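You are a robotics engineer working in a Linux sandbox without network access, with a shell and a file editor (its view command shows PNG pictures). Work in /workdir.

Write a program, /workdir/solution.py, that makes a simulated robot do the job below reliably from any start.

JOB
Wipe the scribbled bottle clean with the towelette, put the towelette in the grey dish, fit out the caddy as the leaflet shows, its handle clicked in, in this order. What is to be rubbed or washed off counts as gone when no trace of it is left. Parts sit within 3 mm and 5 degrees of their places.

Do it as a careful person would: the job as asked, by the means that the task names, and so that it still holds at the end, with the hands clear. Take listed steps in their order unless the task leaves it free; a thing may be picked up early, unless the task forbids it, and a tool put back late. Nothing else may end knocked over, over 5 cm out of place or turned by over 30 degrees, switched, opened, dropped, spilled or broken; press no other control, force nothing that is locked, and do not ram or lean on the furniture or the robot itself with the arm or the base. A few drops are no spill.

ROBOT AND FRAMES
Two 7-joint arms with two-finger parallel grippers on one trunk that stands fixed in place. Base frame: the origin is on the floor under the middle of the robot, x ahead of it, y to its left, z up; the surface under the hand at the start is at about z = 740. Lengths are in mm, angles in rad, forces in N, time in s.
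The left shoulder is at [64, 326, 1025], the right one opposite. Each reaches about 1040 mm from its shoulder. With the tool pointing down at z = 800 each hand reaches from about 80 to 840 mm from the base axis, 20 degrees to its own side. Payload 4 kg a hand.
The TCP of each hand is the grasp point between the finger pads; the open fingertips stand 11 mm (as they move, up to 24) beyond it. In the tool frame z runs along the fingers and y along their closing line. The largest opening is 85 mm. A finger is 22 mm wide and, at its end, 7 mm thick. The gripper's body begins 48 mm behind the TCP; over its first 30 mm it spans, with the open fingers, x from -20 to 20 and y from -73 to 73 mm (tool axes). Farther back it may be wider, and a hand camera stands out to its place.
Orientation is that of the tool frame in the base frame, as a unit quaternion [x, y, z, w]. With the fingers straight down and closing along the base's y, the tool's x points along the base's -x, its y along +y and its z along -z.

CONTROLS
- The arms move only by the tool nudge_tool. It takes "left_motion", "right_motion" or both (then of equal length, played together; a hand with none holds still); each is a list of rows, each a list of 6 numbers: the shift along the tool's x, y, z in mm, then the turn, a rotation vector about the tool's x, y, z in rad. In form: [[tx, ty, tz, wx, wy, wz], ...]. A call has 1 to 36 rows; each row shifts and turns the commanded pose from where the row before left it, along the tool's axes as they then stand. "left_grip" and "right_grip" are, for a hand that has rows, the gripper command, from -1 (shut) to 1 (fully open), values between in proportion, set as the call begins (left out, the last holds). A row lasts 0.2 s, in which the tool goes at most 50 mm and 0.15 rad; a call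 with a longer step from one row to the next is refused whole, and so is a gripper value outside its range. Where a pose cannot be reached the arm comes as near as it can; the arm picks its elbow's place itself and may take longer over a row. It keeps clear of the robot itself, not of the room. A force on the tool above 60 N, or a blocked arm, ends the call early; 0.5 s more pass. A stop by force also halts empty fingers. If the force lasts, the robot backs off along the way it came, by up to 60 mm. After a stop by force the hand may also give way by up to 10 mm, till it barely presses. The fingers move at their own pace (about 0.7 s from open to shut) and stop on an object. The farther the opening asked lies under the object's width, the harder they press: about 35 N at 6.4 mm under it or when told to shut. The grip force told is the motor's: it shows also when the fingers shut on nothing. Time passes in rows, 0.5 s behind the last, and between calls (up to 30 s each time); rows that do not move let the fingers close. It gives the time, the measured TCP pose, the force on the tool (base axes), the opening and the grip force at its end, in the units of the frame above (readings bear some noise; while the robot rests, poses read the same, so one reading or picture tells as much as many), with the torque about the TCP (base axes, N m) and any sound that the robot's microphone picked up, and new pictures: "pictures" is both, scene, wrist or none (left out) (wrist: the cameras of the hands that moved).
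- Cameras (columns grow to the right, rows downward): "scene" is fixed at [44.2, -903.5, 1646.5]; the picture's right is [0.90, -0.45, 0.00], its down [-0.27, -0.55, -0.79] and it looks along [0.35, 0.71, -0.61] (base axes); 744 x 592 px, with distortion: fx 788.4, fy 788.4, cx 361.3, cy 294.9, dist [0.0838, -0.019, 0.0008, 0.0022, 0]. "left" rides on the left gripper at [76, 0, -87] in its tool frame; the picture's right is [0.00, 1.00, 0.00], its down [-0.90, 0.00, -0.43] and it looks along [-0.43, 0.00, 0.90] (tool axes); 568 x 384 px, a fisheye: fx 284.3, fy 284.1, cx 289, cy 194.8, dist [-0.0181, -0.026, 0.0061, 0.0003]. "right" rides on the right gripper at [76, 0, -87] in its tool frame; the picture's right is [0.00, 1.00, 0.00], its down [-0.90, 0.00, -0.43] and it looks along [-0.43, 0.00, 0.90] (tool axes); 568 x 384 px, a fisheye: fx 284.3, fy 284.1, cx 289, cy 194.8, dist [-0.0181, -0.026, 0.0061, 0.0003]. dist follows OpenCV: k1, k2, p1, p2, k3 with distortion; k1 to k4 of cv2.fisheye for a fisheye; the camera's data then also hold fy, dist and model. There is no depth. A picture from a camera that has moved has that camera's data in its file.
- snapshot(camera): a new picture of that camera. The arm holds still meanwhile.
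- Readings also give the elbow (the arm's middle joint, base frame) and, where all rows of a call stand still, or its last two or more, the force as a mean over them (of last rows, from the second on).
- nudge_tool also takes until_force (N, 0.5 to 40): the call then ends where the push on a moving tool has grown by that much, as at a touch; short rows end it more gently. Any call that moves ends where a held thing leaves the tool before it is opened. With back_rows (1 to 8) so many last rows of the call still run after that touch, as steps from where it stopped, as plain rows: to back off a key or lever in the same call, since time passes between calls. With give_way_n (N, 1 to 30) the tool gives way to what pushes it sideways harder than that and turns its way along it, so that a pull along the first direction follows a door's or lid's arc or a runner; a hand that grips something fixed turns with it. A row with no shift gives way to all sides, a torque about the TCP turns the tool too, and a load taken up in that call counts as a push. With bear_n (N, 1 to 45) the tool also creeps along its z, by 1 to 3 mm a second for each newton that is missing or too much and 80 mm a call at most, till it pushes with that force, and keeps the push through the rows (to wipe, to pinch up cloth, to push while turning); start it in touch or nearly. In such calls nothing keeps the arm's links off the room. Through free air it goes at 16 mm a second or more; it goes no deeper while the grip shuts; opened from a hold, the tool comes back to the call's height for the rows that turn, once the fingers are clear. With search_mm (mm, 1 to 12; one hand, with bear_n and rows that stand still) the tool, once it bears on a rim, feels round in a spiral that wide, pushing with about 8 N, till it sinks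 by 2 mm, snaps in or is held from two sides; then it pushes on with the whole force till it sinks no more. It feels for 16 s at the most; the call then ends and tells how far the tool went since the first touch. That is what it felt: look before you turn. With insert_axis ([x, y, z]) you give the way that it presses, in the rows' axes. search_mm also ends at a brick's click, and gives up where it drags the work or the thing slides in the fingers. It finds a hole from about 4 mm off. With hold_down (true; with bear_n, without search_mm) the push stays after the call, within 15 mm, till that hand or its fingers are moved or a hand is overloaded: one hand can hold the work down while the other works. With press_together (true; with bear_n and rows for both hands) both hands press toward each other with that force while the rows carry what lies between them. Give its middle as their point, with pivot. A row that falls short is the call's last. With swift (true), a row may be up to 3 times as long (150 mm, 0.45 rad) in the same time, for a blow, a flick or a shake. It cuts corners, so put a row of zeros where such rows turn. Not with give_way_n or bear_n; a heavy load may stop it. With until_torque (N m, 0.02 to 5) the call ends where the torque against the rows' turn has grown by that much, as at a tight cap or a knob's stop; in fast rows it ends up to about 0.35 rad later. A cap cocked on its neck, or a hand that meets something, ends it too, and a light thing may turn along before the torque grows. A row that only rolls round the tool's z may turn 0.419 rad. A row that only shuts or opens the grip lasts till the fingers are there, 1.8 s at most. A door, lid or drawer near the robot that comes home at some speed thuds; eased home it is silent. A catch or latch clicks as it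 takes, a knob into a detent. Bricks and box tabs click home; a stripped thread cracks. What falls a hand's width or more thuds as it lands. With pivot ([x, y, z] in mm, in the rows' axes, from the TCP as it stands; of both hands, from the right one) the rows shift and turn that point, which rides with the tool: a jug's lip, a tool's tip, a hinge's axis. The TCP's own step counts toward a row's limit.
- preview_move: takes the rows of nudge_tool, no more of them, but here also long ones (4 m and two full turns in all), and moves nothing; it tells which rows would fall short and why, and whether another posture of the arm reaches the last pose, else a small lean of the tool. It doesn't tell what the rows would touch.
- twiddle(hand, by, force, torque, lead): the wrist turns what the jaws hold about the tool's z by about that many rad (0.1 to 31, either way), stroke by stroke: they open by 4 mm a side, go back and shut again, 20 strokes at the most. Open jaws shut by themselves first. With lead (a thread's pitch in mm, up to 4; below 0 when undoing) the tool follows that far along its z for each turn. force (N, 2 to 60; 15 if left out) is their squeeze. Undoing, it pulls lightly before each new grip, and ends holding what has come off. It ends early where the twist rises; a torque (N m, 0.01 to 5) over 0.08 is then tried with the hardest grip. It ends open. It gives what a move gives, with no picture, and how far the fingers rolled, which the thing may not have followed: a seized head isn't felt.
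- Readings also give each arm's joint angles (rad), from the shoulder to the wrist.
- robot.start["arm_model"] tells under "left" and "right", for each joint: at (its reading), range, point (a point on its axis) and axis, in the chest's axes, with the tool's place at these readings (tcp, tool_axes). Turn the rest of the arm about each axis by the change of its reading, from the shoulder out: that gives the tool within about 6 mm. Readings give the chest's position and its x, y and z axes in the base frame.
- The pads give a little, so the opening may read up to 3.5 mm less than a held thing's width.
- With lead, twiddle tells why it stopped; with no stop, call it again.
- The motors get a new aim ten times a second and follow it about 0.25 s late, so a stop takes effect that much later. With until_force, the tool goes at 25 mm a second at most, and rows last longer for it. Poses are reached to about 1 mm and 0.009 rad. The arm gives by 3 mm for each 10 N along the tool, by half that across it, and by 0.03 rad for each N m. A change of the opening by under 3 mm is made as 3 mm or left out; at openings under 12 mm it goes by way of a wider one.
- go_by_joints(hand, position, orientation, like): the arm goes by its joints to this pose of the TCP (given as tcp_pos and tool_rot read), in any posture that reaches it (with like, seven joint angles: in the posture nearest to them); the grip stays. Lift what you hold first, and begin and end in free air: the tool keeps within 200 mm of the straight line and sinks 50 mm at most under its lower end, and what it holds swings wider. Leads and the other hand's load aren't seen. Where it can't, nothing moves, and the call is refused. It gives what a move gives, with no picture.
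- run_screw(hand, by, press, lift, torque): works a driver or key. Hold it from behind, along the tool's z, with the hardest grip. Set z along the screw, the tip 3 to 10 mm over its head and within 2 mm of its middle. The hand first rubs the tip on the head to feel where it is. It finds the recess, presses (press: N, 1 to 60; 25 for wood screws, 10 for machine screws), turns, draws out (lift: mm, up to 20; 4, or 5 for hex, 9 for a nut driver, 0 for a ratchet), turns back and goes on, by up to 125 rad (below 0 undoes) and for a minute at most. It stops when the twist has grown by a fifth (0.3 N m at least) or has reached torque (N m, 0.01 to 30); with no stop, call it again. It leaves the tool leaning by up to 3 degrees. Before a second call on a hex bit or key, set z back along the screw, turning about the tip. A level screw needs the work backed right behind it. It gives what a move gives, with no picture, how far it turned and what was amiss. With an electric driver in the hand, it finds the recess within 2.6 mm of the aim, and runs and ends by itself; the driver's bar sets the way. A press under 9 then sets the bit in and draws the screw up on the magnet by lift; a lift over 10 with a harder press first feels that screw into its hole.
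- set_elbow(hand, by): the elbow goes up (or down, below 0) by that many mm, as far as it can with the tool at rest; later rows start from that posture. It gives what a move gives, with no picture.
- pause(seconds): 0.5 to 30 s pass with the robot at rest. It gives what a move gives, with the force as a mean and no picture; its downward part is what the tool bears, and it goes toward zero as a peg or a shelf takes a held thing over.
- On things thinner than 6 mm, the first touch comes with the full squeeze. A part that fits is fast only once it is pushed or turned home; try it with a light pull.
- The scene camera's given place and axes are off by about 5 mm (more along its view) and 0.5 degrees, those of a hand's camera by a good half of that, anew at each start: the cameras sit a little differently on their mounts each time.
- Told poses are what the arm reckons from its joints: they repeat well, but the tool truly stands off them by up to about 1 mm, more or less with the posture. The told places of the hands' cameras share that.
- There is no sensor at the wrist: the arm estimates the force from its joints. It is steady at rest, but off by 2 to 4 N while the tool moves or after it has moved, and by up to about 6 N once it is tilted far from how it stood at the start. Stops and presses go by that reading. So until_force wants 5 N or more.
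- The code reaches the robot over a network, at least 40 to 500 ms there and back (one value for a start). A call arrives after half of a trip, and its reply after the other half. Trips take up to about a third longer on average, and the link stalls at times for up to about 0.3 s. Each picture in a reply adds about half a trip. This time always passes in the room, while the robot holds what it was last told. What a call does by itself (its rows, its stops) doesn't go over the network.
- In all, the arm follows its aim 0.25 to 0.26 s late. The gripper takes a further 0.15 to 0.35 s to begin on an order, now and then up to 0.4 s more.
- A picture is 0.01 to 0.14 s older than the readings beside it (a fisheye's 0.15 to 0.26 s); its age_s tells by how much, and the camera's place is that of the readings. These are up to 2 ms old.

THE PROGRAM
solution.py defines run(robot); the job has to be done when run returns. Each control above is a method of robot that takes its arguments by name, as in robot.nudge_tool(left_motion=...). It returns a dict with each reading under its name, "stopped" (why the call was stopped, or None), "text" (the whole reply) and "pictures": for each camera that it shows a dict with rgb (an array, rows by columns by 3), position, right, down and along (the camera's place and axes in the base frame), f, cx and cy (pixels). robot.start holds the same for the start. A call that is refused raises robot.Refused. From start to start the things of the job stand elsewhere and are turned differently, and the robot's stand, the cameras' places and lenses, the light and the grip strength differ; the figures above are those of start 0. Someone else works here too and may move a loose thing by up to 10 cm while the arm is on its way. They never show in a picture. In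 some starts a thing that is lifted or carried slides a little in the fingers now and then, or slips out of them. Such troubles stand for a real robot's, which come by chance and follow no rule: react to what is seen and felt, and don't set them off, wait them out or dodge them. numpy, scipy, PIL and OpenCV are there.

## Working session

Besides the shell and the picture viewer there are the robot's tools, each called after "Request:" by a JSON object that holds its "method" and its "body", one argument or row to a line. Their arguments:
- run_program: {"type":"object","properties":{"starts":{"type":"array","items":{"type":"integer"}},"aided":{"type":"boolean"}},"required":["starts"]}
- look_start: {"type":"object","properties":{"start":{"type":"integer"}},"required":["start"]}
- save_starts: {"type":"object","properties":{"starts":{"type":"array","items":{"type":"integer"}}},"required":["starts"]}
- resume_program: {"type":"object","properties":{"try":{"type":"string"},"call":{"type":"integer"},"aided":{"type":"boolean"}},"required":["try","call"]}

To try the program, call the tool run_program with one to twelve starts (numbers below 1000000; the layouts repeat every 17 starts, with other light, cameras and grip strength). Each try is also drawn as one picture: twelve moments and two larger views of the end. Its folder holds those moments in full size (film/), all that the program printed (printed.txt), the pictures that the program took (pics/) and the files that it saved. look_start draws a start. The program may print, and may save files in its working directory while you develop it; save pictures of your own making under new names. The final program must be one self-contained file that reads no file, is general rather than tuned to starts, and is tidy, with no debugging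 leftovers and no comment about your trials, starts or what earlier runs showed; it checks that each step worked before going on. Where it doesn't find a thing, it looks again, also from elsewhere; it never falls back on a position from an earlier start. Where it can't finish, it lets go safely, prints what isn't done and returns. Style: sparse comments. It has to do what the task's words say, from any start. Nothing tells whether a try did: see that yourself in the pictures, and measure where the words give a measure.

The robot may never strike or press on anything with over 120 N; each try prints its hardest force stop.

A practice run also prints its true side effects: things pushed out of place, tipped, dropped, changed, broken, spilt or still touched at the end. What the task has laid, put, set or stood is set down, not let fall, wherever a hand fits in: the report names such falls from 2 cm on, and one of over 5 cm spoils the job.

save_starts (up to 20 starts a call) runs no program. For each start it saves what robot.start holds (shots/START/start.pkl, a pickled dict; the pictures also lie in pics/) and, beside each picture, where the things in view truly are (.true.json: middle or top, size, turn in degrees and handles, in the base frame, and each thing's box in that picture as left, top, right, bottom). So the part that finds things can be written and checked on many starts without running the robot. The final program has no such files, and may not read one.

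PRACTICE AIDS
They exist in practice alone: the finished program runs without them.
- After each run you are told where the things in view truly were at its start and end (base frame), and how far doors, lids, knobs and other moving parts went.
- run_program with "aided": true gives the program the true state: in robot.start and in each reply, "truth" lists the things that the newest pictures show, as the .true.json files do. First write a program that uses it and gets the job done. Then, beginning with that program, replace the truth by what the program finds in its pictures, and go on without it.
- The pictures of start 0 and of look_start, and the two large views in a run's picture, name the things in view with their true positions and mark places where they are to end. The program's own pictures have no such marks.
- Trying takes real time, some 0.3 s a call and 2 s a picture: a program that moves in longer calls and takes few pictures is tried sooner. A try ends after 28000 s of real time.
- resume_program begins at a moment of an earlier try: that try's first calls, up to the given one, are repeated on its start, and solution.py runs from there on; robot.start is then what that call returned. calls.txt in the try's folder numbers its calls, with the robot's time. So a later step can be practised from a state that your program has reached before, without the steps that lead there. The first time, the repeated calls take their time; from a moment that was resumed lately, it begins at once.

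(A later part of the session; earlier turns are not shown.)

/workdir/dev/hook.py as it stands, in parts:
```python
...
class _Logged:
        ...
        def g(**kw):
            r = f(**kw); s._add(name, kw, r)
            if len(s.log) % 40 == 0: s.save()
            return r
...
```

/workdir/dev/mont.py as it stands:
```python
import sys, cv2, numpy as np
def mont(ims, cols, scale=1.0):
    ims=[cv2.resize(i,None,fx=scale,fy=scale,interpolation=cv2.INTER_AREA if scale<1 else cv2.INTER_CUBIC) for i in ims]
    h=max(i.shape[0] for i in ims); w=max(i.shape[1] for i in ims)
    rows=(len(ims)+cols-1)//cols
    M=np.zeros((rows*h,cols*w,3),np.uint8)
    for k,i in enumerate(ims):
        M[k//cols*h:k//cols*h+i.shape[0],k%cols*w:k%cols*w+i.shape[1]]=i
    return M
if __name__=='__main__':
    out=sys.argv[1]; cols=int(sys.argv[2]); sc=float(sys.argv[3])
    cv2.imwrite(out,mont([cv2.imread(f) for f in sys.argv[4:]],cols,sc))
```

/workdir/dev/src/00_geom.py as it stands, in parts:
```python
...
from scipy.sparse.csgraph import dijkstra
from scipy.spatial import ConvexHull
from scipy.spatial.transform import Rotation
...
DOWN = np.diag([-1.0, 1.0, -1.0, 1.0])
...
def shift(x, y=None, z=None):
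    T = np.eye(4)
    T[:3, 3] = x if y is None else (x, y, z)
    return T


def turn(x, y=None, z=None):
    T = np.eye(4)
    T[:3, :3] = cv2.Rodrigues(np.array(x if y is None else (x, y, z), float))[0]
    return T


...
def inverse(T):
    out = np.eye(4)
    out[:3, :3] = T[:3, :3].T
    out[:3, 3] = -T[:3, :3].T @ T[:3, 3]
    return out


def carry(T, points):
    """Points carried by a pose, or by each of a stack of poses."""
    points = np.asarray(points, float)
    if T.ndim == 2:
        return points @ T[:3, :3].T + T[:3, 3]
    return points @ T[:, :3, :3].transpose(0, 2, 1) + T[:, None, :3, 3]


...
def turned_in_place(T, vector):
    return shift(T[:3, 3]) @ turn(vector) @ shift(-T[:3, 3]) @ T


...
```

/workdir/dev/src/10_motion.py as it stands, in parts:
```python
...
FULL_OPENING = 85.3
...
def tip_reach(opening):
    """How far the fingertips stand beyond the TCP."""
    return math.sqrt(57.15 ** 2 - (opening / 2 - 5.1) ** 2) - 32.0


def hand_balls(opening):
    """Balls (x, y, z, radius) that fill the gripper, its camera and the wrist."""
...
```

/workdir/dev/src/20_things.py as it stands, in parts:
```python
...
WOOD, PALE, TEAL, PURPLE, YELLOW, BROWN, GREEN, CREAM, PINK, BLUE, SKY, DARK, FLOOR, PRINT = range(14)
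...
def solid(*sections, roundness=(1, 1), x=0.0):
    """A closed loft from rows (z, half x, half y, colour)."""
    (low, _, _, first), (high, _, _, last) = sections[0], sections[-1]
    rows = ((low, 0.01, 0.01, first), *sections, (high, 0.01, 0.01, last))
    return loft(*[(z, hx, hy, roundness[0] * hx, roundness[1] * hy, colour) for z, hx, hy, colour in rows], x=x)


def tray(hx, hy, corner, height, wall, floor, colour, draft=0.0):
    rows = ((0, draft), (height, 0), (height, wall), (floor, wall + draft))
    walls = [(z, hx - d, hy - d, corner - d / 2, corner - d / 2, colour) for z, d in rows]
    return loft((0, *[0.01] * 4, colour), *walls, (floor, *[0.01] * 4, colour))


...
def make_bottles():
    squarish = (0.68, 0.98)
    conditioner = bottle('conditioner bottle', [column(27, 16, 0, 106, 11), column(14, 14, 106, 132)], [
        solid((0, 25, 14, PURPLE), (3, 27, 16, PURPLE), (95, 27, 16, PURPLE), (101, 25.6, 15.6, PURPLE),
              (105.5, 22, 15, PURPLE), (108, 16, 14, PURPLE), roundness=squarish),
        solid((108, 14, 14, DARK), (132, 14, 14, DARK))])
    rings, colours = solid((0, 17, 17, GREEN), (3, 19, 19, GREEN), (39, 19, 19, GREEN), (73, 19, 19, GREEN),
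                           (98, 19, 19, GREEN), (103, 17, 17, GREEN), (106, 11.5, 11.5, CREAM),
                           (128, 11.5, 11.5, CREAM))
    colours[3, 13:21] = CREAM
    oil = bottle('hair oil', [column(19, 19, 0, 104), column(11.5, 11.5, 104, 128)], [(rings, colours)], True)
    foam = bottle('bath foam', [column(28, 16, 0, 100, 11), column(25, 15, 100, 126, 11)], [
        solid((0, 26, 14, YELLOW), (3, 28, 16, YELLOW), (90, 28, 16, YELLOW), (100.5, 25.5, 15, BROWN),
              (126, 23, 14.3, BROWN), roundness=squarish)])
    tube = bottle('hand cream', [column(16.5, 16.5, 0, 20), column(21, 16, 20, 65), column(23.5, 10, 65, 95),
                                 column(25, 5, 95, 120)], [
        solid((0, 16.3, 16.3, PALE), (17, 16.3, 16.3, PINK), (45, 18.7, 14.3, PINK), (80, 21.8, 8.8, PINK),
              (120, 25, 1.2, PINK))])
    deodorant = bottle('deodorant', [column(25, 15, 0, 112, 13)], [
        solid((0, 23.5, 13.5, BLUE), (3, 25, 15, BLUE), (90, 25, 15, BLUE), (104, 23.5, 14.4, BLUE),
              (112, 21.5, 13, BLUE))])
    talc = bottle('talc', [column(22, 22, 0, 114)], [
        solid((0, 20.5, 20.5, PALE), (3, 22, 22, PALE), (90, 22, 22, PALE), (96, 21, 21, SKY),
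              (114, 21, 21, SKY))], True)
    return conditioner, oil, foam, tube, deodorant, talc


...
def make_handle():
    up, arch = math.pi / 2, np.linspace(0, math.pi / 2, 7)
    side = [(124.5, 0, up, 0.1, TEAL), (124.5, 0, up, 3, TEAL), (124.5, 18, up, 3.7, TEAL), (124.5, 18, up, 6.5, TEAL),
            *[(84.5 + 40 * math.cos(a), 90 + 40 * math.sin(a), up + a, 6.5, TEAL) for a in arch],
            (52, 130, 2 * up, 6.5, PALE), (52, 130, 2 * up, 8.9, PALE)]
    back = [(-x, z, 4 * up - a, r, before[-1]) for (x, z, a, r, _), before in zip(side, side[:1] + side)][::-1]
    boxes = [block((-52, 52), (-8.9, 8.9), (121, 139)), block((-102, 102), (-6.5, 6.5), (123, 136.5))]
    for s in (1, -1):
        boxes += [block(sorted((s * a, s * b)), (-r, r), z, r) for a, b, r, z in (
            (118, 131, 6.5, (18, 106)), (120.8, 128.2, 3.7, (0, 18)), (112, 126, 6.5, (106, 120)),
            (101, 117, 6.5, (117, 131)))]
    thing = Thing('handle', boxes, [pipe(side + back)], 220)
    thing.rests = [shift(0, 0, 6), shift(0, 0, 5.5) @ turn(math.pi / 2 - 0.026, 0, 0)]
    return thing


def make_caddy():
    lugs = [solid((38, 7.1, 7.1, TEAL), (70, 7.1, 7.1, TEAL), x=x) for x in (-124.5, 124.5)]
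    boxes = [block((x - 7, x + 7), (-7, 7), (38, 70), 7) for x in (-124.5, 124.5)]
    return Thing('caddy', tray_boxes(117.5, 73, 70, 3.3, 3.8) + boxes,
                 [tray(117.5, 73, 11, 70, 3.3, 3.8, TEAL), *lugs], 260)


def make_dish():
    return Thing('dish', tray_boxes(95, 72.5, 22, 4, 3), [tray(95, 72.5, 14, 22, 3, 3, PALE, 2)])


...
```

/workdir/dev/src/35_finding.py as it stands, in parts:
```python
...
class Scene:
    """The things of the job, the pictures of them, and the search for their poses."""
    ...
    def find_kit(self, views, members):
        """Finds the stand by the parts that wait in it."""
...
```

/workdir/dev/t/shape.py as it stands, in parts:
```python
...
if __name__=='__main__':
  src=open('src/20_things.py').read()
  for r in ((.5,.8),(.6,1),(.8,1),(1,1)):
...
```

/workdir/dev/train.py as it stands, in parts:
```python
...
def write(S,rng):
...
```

```bash
cd /workdir/dev && python3 - <<'E'
s=open('src/20_things.py').read()
s=s.replace("squarish = (0.68, 0.98)","squarish = (0.62, 0.95)")
s=s.replace("solid((0, 25, 14, PURPLE), (3, 27, 16, PURPLE)","solid((0, 26, 15, PURPLE), (2, 27, 16, PURPLE)")
s=s.replace("solid((108, 14, 14, DARK), (132, 14, 14, DARK))","solid((108, 13.8, 13.8, DARK), (130, 13.8, 13.8, DARK), (132, 12.3, 12.3, DARK))")
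s=s.replace("solid((0, 17, 17, GREEN), (3, 19, 19, GREEN)","solid((0, 17.6, 17.6, GREEN), (2, 19, 19, GREEN)")
s=s.replace("solid((0, 26, 14, YELLOW), (3, 28, 16, YELLOW)","solid((0, 27, 15, YELLOW), (2, 28, 16, YELLOW)").replace("(126, 23, 14.3, BROWN)","(124, 23.2, 14.3, BROWN), (126, 21.7, 13, BROWN)")
s=s.replace("(45, 18.7, 14.3, PINK), (80, 21.8, 8.8, PINK),\n              (120, 25, 1.2, PINK)","(45, 18, 14.5, PINK), (80, 21.5, 8.8, PINK),\n              (120, 24.3, 1.2, PINK)")
s=s.replace("(90, 22, 22, PALE), (96, 21, 21, SKY),\n              (114, 21, 21, SKY)","(90, 22, 22, PALE), (96, 20, 20, SKY),\n              (112, 20, 20, SKY), (114, 18.6, 18.6, SKY)")
s=s.replace("up, 6.5, TEAL),\n            *[(84.5 + 40 * math.cos(a), 90 + 40 * math.sin(a), up + a, 6.5, TEAL)","up, 6, TEAL),\n            *[(84.5 + 40 * math.cos(a), 90 + 40 * math.sin(a), up + a, 6, TEAL)")
s=s.replace("(52, 130, 2 * up, 6.5, PALE), (52, 130, 2 * up, 8.9, PALE)","(50, 130, 2 * up, 6, PALE), (50, 130, 2 * up, 8.4, PALE)")
s=s.replace("[tray(117.5, 73, 11, 70, 3.3, 3.8, TEAL), *lugs]","[tray(117.2, 73.1, 11, 70, 3.3, 3.8, TEAL, 0.8), *lugs]")
s=s.replace("[tray(95, 72.5, 14, 22, 3, 3, PALE, 2)]","[tray(94.4, 72.2, 14, 22, 3, 3, PALE, 2.3)]")
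open('src/20_things.py','w').write(s)
E
python3 t/find.py | tail -15 | cut -c1-100; cat e5.py; cat e4.py
```

```text
leaflet mean [-1.2  12.75  0.61] sd [3.1  3.62 1.47] max [ 6.4  18.99  2.72]
caddy mean [-0.12  0.03 -0.05] sd [0.77 0.55 0.28] max [1.43 0.98 0.52]
dish mean [ 0.06 -0.36 -0.01] sd [1.19 0.43 0.13] max [2.44 1.39 0.25]
stand mean [ 0.28 -0.95  0.38] sd [1.7  2.28 0.47] max [3.62 6.94 1.11]
towelette mean [0.3  5.98 0.  ] sd [2.82 2.45 0.  ] max [ 5.19 10.58  0.  ]
handle mean [ 0.21 -0.19  0.07] sd [0.83 0.86 0.33] max [1.45 2.02 0.63]
long divider mean [0.58 0.06 0.05] sd [0.78 0.75 0.31] max [1.99 1.57 0.55]
first short divider mean [ 0.51 -0.12  0.02] sd [1.06 0.74 0.3 ] max [2.07 1.24 0.61]
second short divider mean [ 0.25 -0.17  0.05] sd [1.3  0.86 0.3 ] max [2.01 2.21 0.61]
conditioner bottle mean [-0.21 -0.1   0.14] sd [0.88 0.8  1.37] max [1.59 1.69 2.71]
hair oil mean [-0.31 -0.01  9.58] sd [ 0.85  0.42 20.4 ] max [ 1.73  0.66 56.72]
bath foam mean [-0.35  0.12  0.13] sd [0.7  0.59 0.59] max [1.68 1.43 1.1 ]
hand cream mean [-0.01 -0.01  0.35] sd [0.82 0.54 0.9 ] max [2.07 0.98 2.33]
deodorant mean [-0.17  0.13 -0.25] sd [0.65 0.52 1.76] max [1.44 1.16 2.85]
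talc mean [0.13 0.12 0.  ] sd [1.05 0.59 0.  ] max [2.62 0.98 0.  ]
def tr(c, n): return [(t['centre'], t.get('yaw'), t.get('tilt'), t.get('foot_top_z', t.get('top_z'))) for t in c.reply['truth'] if t['name'][:6] == n[:6] and 'centre' in t]
def heard(c): return [l for l in c.reply['text'].split('\n') if not l.startswith(('left', 'right', 'chest', 'time'))]
def W(B, x, zz, h, spin=0., tau=-.15):
    return B @ shift(x, -16-h, zz) @ frame((0, 0, 0), (0, 0, -1), (0, 1, 0)) @ turn(0, tau, 0) @ turn(0, 0, spin) @ shift(0, 0, -tip_reach(3))
def G(al):
    ca, sa = math.cos(al), math.sin(al)
    return frame((0, 0, 98), (0, -ca, -sa), (0, sa, -ca))
def station(c, th, g, gam):
    L, R = c.left, c.right; best = []
    for x in range(330, 560, 30):
        for y in range(-200, 200, 30):
            for be in range(-160, -20, 15):
                B = upright(x, y, TABLE, math.radians(be-90)) @ turn(gam-math.pi/2, 0, 0) @ shift(0, -16, 0)
                sl = R.slack((B @ g)[None])[0]
                if sl < 0.15: continue
                rm = R.room((raised(B, 25) @ g)[None], 60, th, g, apart=None)[0]
                for spin in (0, .5, -.5, math.pi):
                    Ws = np.array([W(B, 0, z, 10, spin) for z in (35, 90)])
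                    best.append((min(sl, L.slack(Ws).min(), rm/30, L.room(Ws, 3, ignore=[th], apart=None).min()/40)-.1*abs(spin), x, y, be, spin, B))
    return max(best, key=lambda b: b[0])
def wipe(c):
    L, R = c.left, c.right
    cl = [t for t in c.reply['truth'] if t['name'] == 'towelette'][0]['centre']
    T = hanging((cl[0], cl[1], TABLE+tip_reach(50)+3), math.radians(180))
    L.travel(raised(T, 130), width=50); c.snap(L, 'cloth')
    L.move(T); f0 = L.force
    L.send([L.aim]*5, bear_n=6)
    L.send([L.aim]*6, width=0, bear_n=6); print('shut', L.at[:3, 3], L.force-f0, L.opening, L.reading('finger_force'))
    L.move(raised(L.aim, 120), speed=.6); c.snap(L, 'cloth up'); print(L.opening, tr(c, 'towelette'))
    L.park()
    th = c.things['scribbled bottle']
    g = G(math.radians(25)); T = th.pose @ g
    sc, x, y, be, spin, B = station(c, th, g, math.radians(26)); print('station', sc, x, y, be, spin)
    R.travel(T @ shift(0, 0, -80), width=68); R.move(T, speed=.5); R.grip(0); print('held', R.opening); c.snap(R, 'held')
    R.load, R.grasp = th, g
    R.move(raised(T, 20), speed=.4)
    R.travel(raised(B, 20) @ g); c.snap(R, 'station'); print(tr(c, 'scribbled'))
    print(R.line(raised(B, -4) @ g, until_force=5), R.at[:3, 3]-(B @ g)[:3, 3]); c.snap(R, 'laid'); print(tr(c, 'scribbled'))
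    B = R.at @ inverse(g); R.busy = True
    print('apart', L.room(np.array([W(B, 0, z, 0, spin) for z in (30, 60, 85)]), 3, ignore=[th], apart=0))
    L.travel(W(B, 0, 20, 90, spin)); c.snap(L, 'look')
    def look(tag):
        L.move(W(B, 0, 50, 60, spin), W(B, 0, -20, 110, spin), speed=.6); c.snap(L, 'face '+tag); c.snap(R, 'face '+tag); print(tr(c, 'scribbled'), tr(c, 'towel'), L.opening)
    look('0')
    for k, force in enumerate((4, 7, 10)):
        L.move(W(B, 0, 50, 80, spin), W(B, 0, 50, 18, spin), speed=.4); f0 = L.force; r0 = R.force
        print(L.line(W(B, 0, 50, -6, spin), until_force=5), carry(inverse(B), L.at[:3, 3]), L.force-f0, R.force-r0); c.snap(R, 'touch')
        for x in (-10, 0, 10):
            h = -carry(inverse(B) @ L.aim, (0, 0, tip_reach(3)))[1]-16
            keys = [W(B, x, zz, h, spin) for zz in (50, 82, 30, 82, 30, 50)]
            print(L.line(*keys, speed=.3, bear_n=force), round(h, 1), carry(inverse(B) @ L.at, (0, 0, tip_reach(3))), L.force-f0, R.force-r0, L.opening, heard(c))
        c.snap(R, 'rubbed'); look(str(k+1))
    R.busy = False; L.park()
    R.move(raised(R.aim, 25)); R.travel(raised(T, 20)); c.snap(R, 'erect'); print(tr(c, 'scribbled'))
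    R.line(raised(T, -3), until_force=5); R.grip(68); R.load = None; R.move(R.aim @ shift(0, 0, -80)); c.snap(R, 'back'); print(tr(c, 'scribbled'))
    d = c.things['grey dish'].pose[:3, 3]
    T = hanging((d[0], d[1], 743+tip_reach(3)+8), math.pi)
    L.travel(raised(T, 90)); c.snap(L, 'dish'); print(tr(c, 'towel')); L.move(T, speed=.3); c.snap(L, 'dish'); print(tr(c, 'towel'))
    L.grip(50); L.move(raised(T, 120), speed=.5); c.snap(L, 'dish'); print([t for t in c.reply['truth'] if t['name'] == 'towelette'])
def run(robot):
    c = Cell(robot); c.truth(); x = round(robot.start['right_tcp_pos'][1])
    c.left.raise_elbow(c.left.rest); c.right.raise_elbow(c.right.rest)
    c.right.travel(hanging((550, -100, 1085), -1.57)); c.snap(c.right, 'survey'); c.truth(); c.right.park(); c.snap(c.left, 'survey'); c.truth()
    wipe(c)
def tr(c, n): return [(t['centre'], t.get('yaw'), t.get('tilt'), t.get('foot_top_z', t.get('top_z'))) for t in c.reply['truth'] if t['name'][:6] == n[:6] and 'centre' in t]
def heard(c): return [l for l in c.reply['text'].split('\n') if not l.startswith(('left', 'right', 'chest', 'time'))]
def pick_best(hand, th, gs):
    return max(gs, key=lambda g: hand.slack(np.array([th.pose @ g, raised(th.pose @ g, 60)])).min())
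def frame(p, x, z):
    T = shift(p); T[:3, :3] = np.c_[x, np.cross(z, x), z]; return T
def wipe(c):
    L, R = c.left, c.right
    cl = [t for t in c.reply['truth'] if t['name'] == 'towelette'][0]['centre']
    T = hanging((cl[0], cl[1], TABLE+tip_reach(50)+3), math.radians(180))
    L.travel(raised(T, 130), width=50); c.snap(L, 'cloth')
    L.move(T); f0 = L.force
    L.send([L.aim]*5, bear_n=6)
    L.send([L.aim]*6, width=0, bear_n=6); print('shut', L.at[:3, 3], L.force-f0, L.opening, L.reading('finger_force'))
    L.move(raised(L.aim, 120), speed=.6); c.snap(L, 'cloth up'); print(L.opening, tr(c, 'towelette'))
    L.park()
    th = c.things['scribbled bottle']
    al = math.radians(25); ca, sa = math.cos(al), math.sin(al)
    g = frame((0, 0, 98), (0, -ca, -sa), (0, sa, -ca)); T = th.pose @ g
    def W(B, x, zz, h, spin=0., tau=.3):
        return B @ shift(x, -16-h, zz) @ frame((0, 0, 0), (0, 0, -1), (0, 1, 0)) @ turn(0, -tau, 0) @ turn(0, 0, spin) @ shift(0, 0, -tip_reach(3))
    best = []
    for x in range(330, 560, 30):
        for y in range(-200, 200, 30):
            for be in range(-130, -30, 15):
                B = frame((x, y, TABLE+16), np.cross(-UP, heading(math.radians(be))), heading(math.radians(be))) @ shift(0, 0, -60)
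                sl = R.slack((B @ g)[None])[0]
                if sl < 0.05: continue
                rm = R.room((raised(B, 16) @ g)[None], 60, th, g, other_arm=False)[0]
                for spin in (0, .5, -.5):
                    Ws = np.array([W(B, 0, z, 10, spin) for z in (35, 90)])
                    best.append((min(sl, L.slack(Ws).min(), rm/30, L.room(Ws, 3, ignore=[th], other_arm=False).min()/40), x, y, be, spin, B))
    sc, x, y, be, spin, B = max(best, key=lambda b: b[0]); print('station', sc, x, y, be, spin)
    print('slack', R.slack(T[None]), R.room(T[None], 68, ignore=[th]))
    R.travel(T @ shift(0, 0, -80), width=68); R.move(T, speed=.5); R.grip(0); print('held', R.opening); c.snap(R, 'held')
    R.load, R.grasp = th, g
    R.move(raised(T, 20), speed=.4)
    R.travel(raised(B, 25) @ g); c.snap(R, 'station'); print(tr(c, 'scribbled'))
    print(R.line(raised(B, -2) @ g, until_force=5), R.at[:3, 3]-(B @ g)[:3, 3]); c.snap(R, 'laid'); print(tr(c, 'scribbled'))
    way = L.route(L.aim, W(B, 0, 30, 110, spin), 3, other_arm=False); L.move(*way); c.snap(L, 'look')
    def look(tag):
        L.move(W(B, 0, 50, 70, spin), W(B, 0, -40, 100, spin), speed=.6); c.snap(L, 'face '+tag); c.snap(R, 'face '+tag); print(tr(c, 'scribbled'), tr(c, 'towel'), L.opening)
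    look('0')
    for k, force in enumerate((4, 7, 10)):
        L.move(W(B, 0, 50, 70, spin), W(B, 0, 50, 18, spin), speed=.4); f0 = L.force; r0 = R.force
        print(L.line(W(B, 0, 50, -6, spin), until_force=5), carry(inverse(B), L.at[:3, 3]), L.force-f0, R.force-r0); c.snap(R, 'touch')
        for x in (-10, 0, 10):
            h = -carry(inverse(B) @ L.aim, (0, 0, tip_reach(3)))[1]-16
            keys = [W(B, x, zz, h, spin) for zz in (50, 80, 28, 80, 28, 50)]
            print(L.line(*keys, speed=.3, bear_n=force), round(h, 1), carry(inverse(B) @ L.at, (0, 0, tip_reach(3))), L.force-f0, R.force-r0, L.opening, heard(c))
        c.snap(R, 'rubbed'); look(str(k+1))
    L.park()
    R.move(raised(R.aim, 25)); R.travel(raised(T, 20)); c.snap(R, 'erect'); print(tr(c, 'scribbled'))
    R.line(raised(T, -3), until_force=5); R.grip(68); R.load = None; R.move(R.aim @ shift(0, 0, -80)); c.snap(R, 'back'); print(tr(c, 'scribbled'))
    d = c.things['grey dish'].pose[:3, 3]
    T = hanging((d[0], d[1], 743+tip_reach(3)+8), math.pi)
    L.travel(raised(T, 90)); c.snap(L, 'dish'); print(tr(c, 'towel')); L.move(T, speed=.3); c.snap(L, 'dish'); print(tr(c, 'towel'))
    L.grip(50); L.move(raised(T, 120), speed=.5); c.snap(L, 'dish'); print([t for t in c.reply['truth'] if t['name'] == 'towelette'])
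def fit(c):
    L, R = c.left, c.right
    cad = c.things['toiletry caddy']
    for n, G in (('long divider', shift(0, 0, 3)), ('short divider1', upright(38, 0, 3, math.pi/2)), ('short divider0', upright(-38, 0, 3, math.pi/2))):
        th = c.things[n]
        g = pick_best(L, th, [hanging((0, 0, 59+tip_reach(37)), a) for a in (math.pi/2, -math.pi/2)]); T = th.pose @ g
        L.travel(raised(T, 90), width=52); c.snap(L, 'hover '+n)
        L.move(T, speed=.4); L.grip(0); print(n, 'closed', L.opening, L.reading('finger_force'), L.force); c.snap(L, 'closed '+n)
        L.load, L.grasp = th, g
        L.move(raised(T, 30), speed=.3); print(L.opening)
        P = max([cad.pose @ G @ turn(0, 0, a) @ g for a in (0, math.pi)], key=lambda P: L.slack(P[None])[0])
        L.travel(raised(P, 90)); L.settle(raised(P, 90)); c.snap(L, 'over '+n); f0 = L.force; print(tr(c, n), L.at[:3, 3])
        for dz in (60, 45, 25, 10, 0, -4):
            why = L.line(raised(P, dz), speed=.3, until_force=8); print('  ', dz, why and why[:40], L.at[:3, 3]-P[:3, 3], L.force-f0, heard(c)[1:])
            if dz == 45: c.snap(L, 'entering '+n)
            if why: break
        L.send([L.aim]*6, bear_n=15); print('   bear', L.at[:3, 3]-P[:3, 3], L.force-f0, heard(c))
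        L.grip(52); L.load = None; L.move(raised(L.aim, 90), speed=.6); c.snap(L, 'placed '+n); print(tr(c, n), tr(c, 'toiletry'))
        th.pose = cad.pose @ G
        t = [t for t in c.reply['truth'] if t['name'] == 'toiletry caddy'][0]; cad.pose = upright(*t['centre'][:2], 740, math.radians(t['yaw']))
    n = 'carrying handle'; th = c.things[n]
    g = pick_best(L, th, [hanging((0, 0, 136), a) for a in (0, math.pi)]); T = th.pose @ g
    L.travel(raised(T, 70), width=40); c.snap(L, 'hover '+n); L.move(T, speed=.4); L.grip(0); print(n, L.opening)
    L.load, L.grasp = th, g; L.move(raised(T, 30), speed=.3)
    P = max([cad.pose @ upright(0, 0, 70, a) @ g for a in (0, math.pi)], key=lambda P: L.slack(P[None])[0])
    L.move(*L.route(L.aim, raised(P, 30), 18, th, g)); L.move(raised(P, 8)); L.settle(raised(P, 8)); c.snap(L, 'over '+n); print(tr(c, n))
    lug = carry(cad.pose, (124.5, 0, 70))
    def watch(off):
        Ts = [aimed(lug+off, lug+(0, 30, 20), up) for up in (UP, -UP, np.cross(unit(off), UP), -np.cross(unit(off), UP))]
        T = max(Ts, key=lambda T: min(R.slack(T[None])[0], R.room(T[None], 85)[0]/50)); print('watch', R.slack(T[None]), R.room(T[None], 85))
        way = R.route(R.aim, T, 85)
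        if way: R.move(*way); c.snap(R, 'watch')
    watch(np.array((-150, -60, 130.))); watch(np.array((-40, -140, 140.))); f0 = L.force
    for dz in (-2, -5, -10, -15, -20, -25, -30, -40):
        why = L.line(raised(P, dz), speed=.3, until_force=8); print('  ', dz, why and why[:40], L.at[:3, 3]-P[:3, 3], L.force-f0)
        if why: break
    c.snap(R, 'watch')
    if L.at[2, 3]-P[2, 3] > -4:
        L.send([L.aim]*3, bear_n=10, search_mm=5); print('   search', L.at[:3, 3]-P[:3, 3], L.force-f0, heard(c)); c.snap(R, 'watch')
    for f in (10, 20, 30, 40):
        L.send([L.aim]*6, bear_n=f); print('   bear', f, L.at[:3, 3]-P[:3, 3], L.force-f0, heard(c))
    c.snap(R, 'watch'); print(tr(c, n), tr(c, 'toiletry'))
    L.grip(40); L.load = None; L.move(raised(L.aim, 70), speed=.6); c.snap(L, 'done'); c.snap(R, 'watch'); print(tr(c, n), tr(c, 'toiletry'))
def run(robot):
    c = Cell(robot); c.truth(); x = round(robot.start['right_tcp_pos'][1])
    c.left.raise_elbow(c.left.rest); c.right.raise_elbow(c.right.rest)
    c.right.travel(hanging((550, -100, 1085), -1.57)); c.snap(c.right, 'survey'); c.truth(); c.right.park(); c.snap(c.left, 'survey'); c.truth()
    if abs(x+25) < 3: wipe(c)
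    elif abs(x+16) < 3: fit(c)
```

```bash
cd /workdir/dev && cat > src/22_grasps.py <<'E'


# ---------------------------------------------------------------- grasps

class Grasp:
    """A tool pose in a thing's frame, with the thing's width between the pads."""

    def __init__(self, thing, pose, cost, seats=True, spare=14.0):
        self.pose, self.cost, self.seats = pose, cost, seats
        cloud = carry(inverse(pose), np.vstack([thing.edge_points + s * thing.edge_runs for s in (-0.3, 0, 0.3)]))
        self.width = 30.0
        for _ in range(2):
            tip = tip_reach(self.width)
            pinched = cloud[(np.abs(cloud[:, 0]) < 11) & (np.abs(cloud[:, 2] - tip + 18.5) < 18.5)]
            self.width = min(2 * np.abs(pinched[:, 1]).max(initial=0), 80.0)
        self.opening = min(self.width + spare, FULL_OPENING)
        swept = cloud[(np.abs(cloud[:, 0]) < 25) & (np.abs(cloud[:, 1]) < self.opening / 2 + 15)]
        self.run_in = float(np.clip(tip - swept[:, 2].min(initial=0) + 30, 65, 95))
        self.sound = 2 < self.width < 78
        for opening, back in ((self.width, 0), (self.opening, 0), (self.opening, 20), (self.opening, 40)):
            balls = hand_balls(opening)
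            balls = balls[balls[:, 2] < tip - (42 if opening == self.width else -9)]
            gaps = KDTree(cloud).query(balls[:, :3] - (0, 0, back))[0] - balls[:, 3]
            self.sound = self.sound and gaps.min() > 0.5


def from_above(z, spin, pitch, roll=0.0, x=0.0):
    return shift(x, 0, z) @ turn(roll, 0, 0) @ turn(0, 0, spin) @ turn(0, pitch, 0) @ DOWN


def bottle_grasps(thing, height, cap=None):
    """From above or aslant at the given height of the TCP, lower down for a lying bottle, and by a round cap."""
    spins = np.arange(0, 2 * math.pi, math.pi / (8 if thing.round else 2))
    pitches = np.array([0, 0.2, -0.2, 0.4, -0.4, 0.6, -0.6, 0.8, -0.8])
    for spin in spins:
        across = 0.0 if thing.round else 0.7 * abs(math.sin(spin))
        for pitch in pitches:
            yield Grasp(thing, from_above(height - 12 * abs(math.sin(pitch)), spin, pitch), across + abs(pitch))
        for pitch in (0.8, -0.8, 1.0, -1.0, 1.3, -1.3, 1.57, -1.57):
            for share in (1.4, 1.0) if abs(pitch) > 1.2 else (1.4,):
                yield Grasp(thing, from_above(share * thing.half[2], spin, pitch), across + abs(pitch), False)
    for spin in np.arange(0, 2 * math.pi, math.pi / 6) if cap else ():
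        for pitch in pitches:
            yield Grasp(thing, from_above(cap - 9 * abs(math.sin(pitch)), spin, pitch), 0.5 + abs(pitch))


def divider_grasps(thing):
    """By the edges of the tab, by the faces, and across the plate when it lies flat."""
    length = thing.half[0]
    for side in (1, -1):
        for pitch in (0, 0.15, -0.15, 0.3, -0.3, 0.45, -0.45, 0.6, -0.6):
            pose = from_above(59.5, side * math.pi / 2, pitch) @ shift(0, 0, -tip_reach(39))
            yield Grasp(thing, pose, abs(pitch))
        spin = (1 - side) * math.pi / 2
        for pitch in (0, 0.35, -0.35):
            yield Grasp(thing, from_above(74, spin, pitch), 1 + abs(pitch))
        for x in (length - 20, 20 - length):
            for z, pitch in ((56, 0), (44, math.copysign(0.8, x)), (28, math.copysign(1.57, x)), (0, math.pi)):
                yield Grasp(thing, from_above(z, spin, pitch, x=x), 2, False)
        for x in sorted({0, 56, -56, length - 14, 14 - length}):
            for roll in (math.pi / 2, -math.pi / 2):
                for depth in (1.0, 8.0):
                    pose = from_above(28 if x else 38, spin, 0, x=x)
                    pose = turned_in_place(pose, (roll, 0, 0)) @ shift(0, 0, depth - tip_reach(56 if x else 76))
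                    yield Grasp(thing, pose, 1.5 + abs(x) / 200 - depth / 20, False, 10)


def handle_grasps(thing):
    """Round the sleeve from any side, and by the bar next to it."""
    for spin in (0, math.pi):
        for roll in (0, 0.2, -0.2, 0.4, -0.4, 0.6, -0.6):
            for pitch in (0, 0.25, -0.25):
                pose = from_above(130, spin, pitch, roll) @ shift(0, 0, -8)
                yield Grasp(thing, pose, abs(roll) + 1.5 * abs(pitch), spare=18)
        for roll in (1.0, -1.0, 1.3, -1.3, 1.57, -1.57, 1.9, -1.9):
            for x in (0, 38, -38, 68, -68):
                for depth in (7.5, 15):
                    pose = from_above(130, spin, 0, roll, x) @ shift(0, 0, depth - tip_reach(18))
                    yield Grasp(thing, pose, 1.5 + abs(x) / 100 - depth / 30, False)
E
sed -i 's/^from scipy.spatial import ConvexHull/from scipy.spatial import ConvexHull, KDTree/' src/00_geom.py
cat > t/g.py <<'E'
import sys; sys.path.insert(0,'/workdir/dev')
from lab import *
S=Scene(); t0=time.time()
for t,a in zip(S.bottles,((108,130),(107,132),(121,),(115,),(106,),(104,))):
    G=list(bottle_grasps(t,*a)); print(t.name,len(G),sum(g.sound for g in G))
    print('  ',[f"{g.width:.0f}{'' if g.sound else 'x'}" for g in G[:21]]); 
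    if not t.round: print('  ',[f"{g.width:.0f}{'' if g.sound else 'x'}" for g in G[21:42]])
    if len(a)>1: print('  cap',[f"{g.width:.0f}{'' if g.sound else 'x'}" for g in G[-9:]])
for t in S.dividers[:2]:
    G=list(divider_grasps(t)); print(t.name,len(G),[f"{g.width:.0f}{'' if g.sound else 'x'}" for g in G[:len(G)//2]])
G=list(handle_grasps(S.handle)); print(len(G),[f"{g.width:.0f}{'' if g.sound else 'x'}" for g in G[:len(G)//2]]); print(time.time()-t0)
E
python3 t/g.py | tr -d "',"
```

```text
conditioner bottle 192 192
   [32 32 32 32 32 32 32 32 32 32 32 32 32 32 32 32 32 32 32 32 32]
   [54 54 54 54 54 54 54 54 54 54 54 54 54 54 54 54 54 54 54 54 54]
  cap [35 38 38 38 38 41 41 41 41]
hair oil 444 444
   [38 38 38 38 38 38 38 38 38 38 38 38 38 38 38 38 38 38 38 38 38]
  cap [23 27 27 34 34 33 33 29 29]
bath foam 84 84
   [30 30 30 31 31 32 32 32 32 32 32 32 32 32 32 32 32 32 32 32 32]
   [51 52 52 53 53 55 55 53 53 56 56 56 56 56 56 56 56 56 56 56 56]
hand cream 84 84
   [14 15 15 16 16 16 16 15 15 22 22 21 21 20 27 20 27 20 27 20 27]
   [48 48 48 48 48 48 48 48 48 45 45 45 45 45 41 45 41 45 41 45 41]
deodorant 84 84
   [30 30 30 30 30 30 30 30 30 30 30 30 30 30 30 30 30 30 30 30 30]
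   [50 50 50 50 50 50 50 50 50 50 50 50 50 50 50 50 50 50 50 50 50]
talc 336 336
   [44 44 44 44 44 44 44 44 44 44 44 44 44 44 44 44 44 44 44 44 44]
long divider 80 [39 39 39 39 39 39 39 39 39 3 3 3 3 3 0x 3 3 3 0x 3 56 56 56 56 56 56 56 56 76 76 76 76 56 56 56 56 56 56 56 56]
first short divider 80 [39 39 39 39 39 39 39 39 39 3 3 3 3 3 0x 3 3 3 0x 3 56 56 56 56 56 56 56 56 76 76 76 76 56 56 56 56 56 56 56 56]
202 [17 17 17 16 16 16 16 16 16 17 17 17 17 17 17 17 17 17 17 17 17 17 17 17 17 17 17 12 12 12 12 17 17 17 17 17 17 12 12 12 12 17 17 17 17 17 17 12 12 12 12 17 17 17 17 17 17 12 12 12 12 17 17 17 17 17 17 12 12 12 12 17 17 17 17 17 17 12 12 12 12 17 17 17 17 17 17 12 12 12 12 17 17 17 17 17 17 12 12 12 12]
4.073551416397095
```

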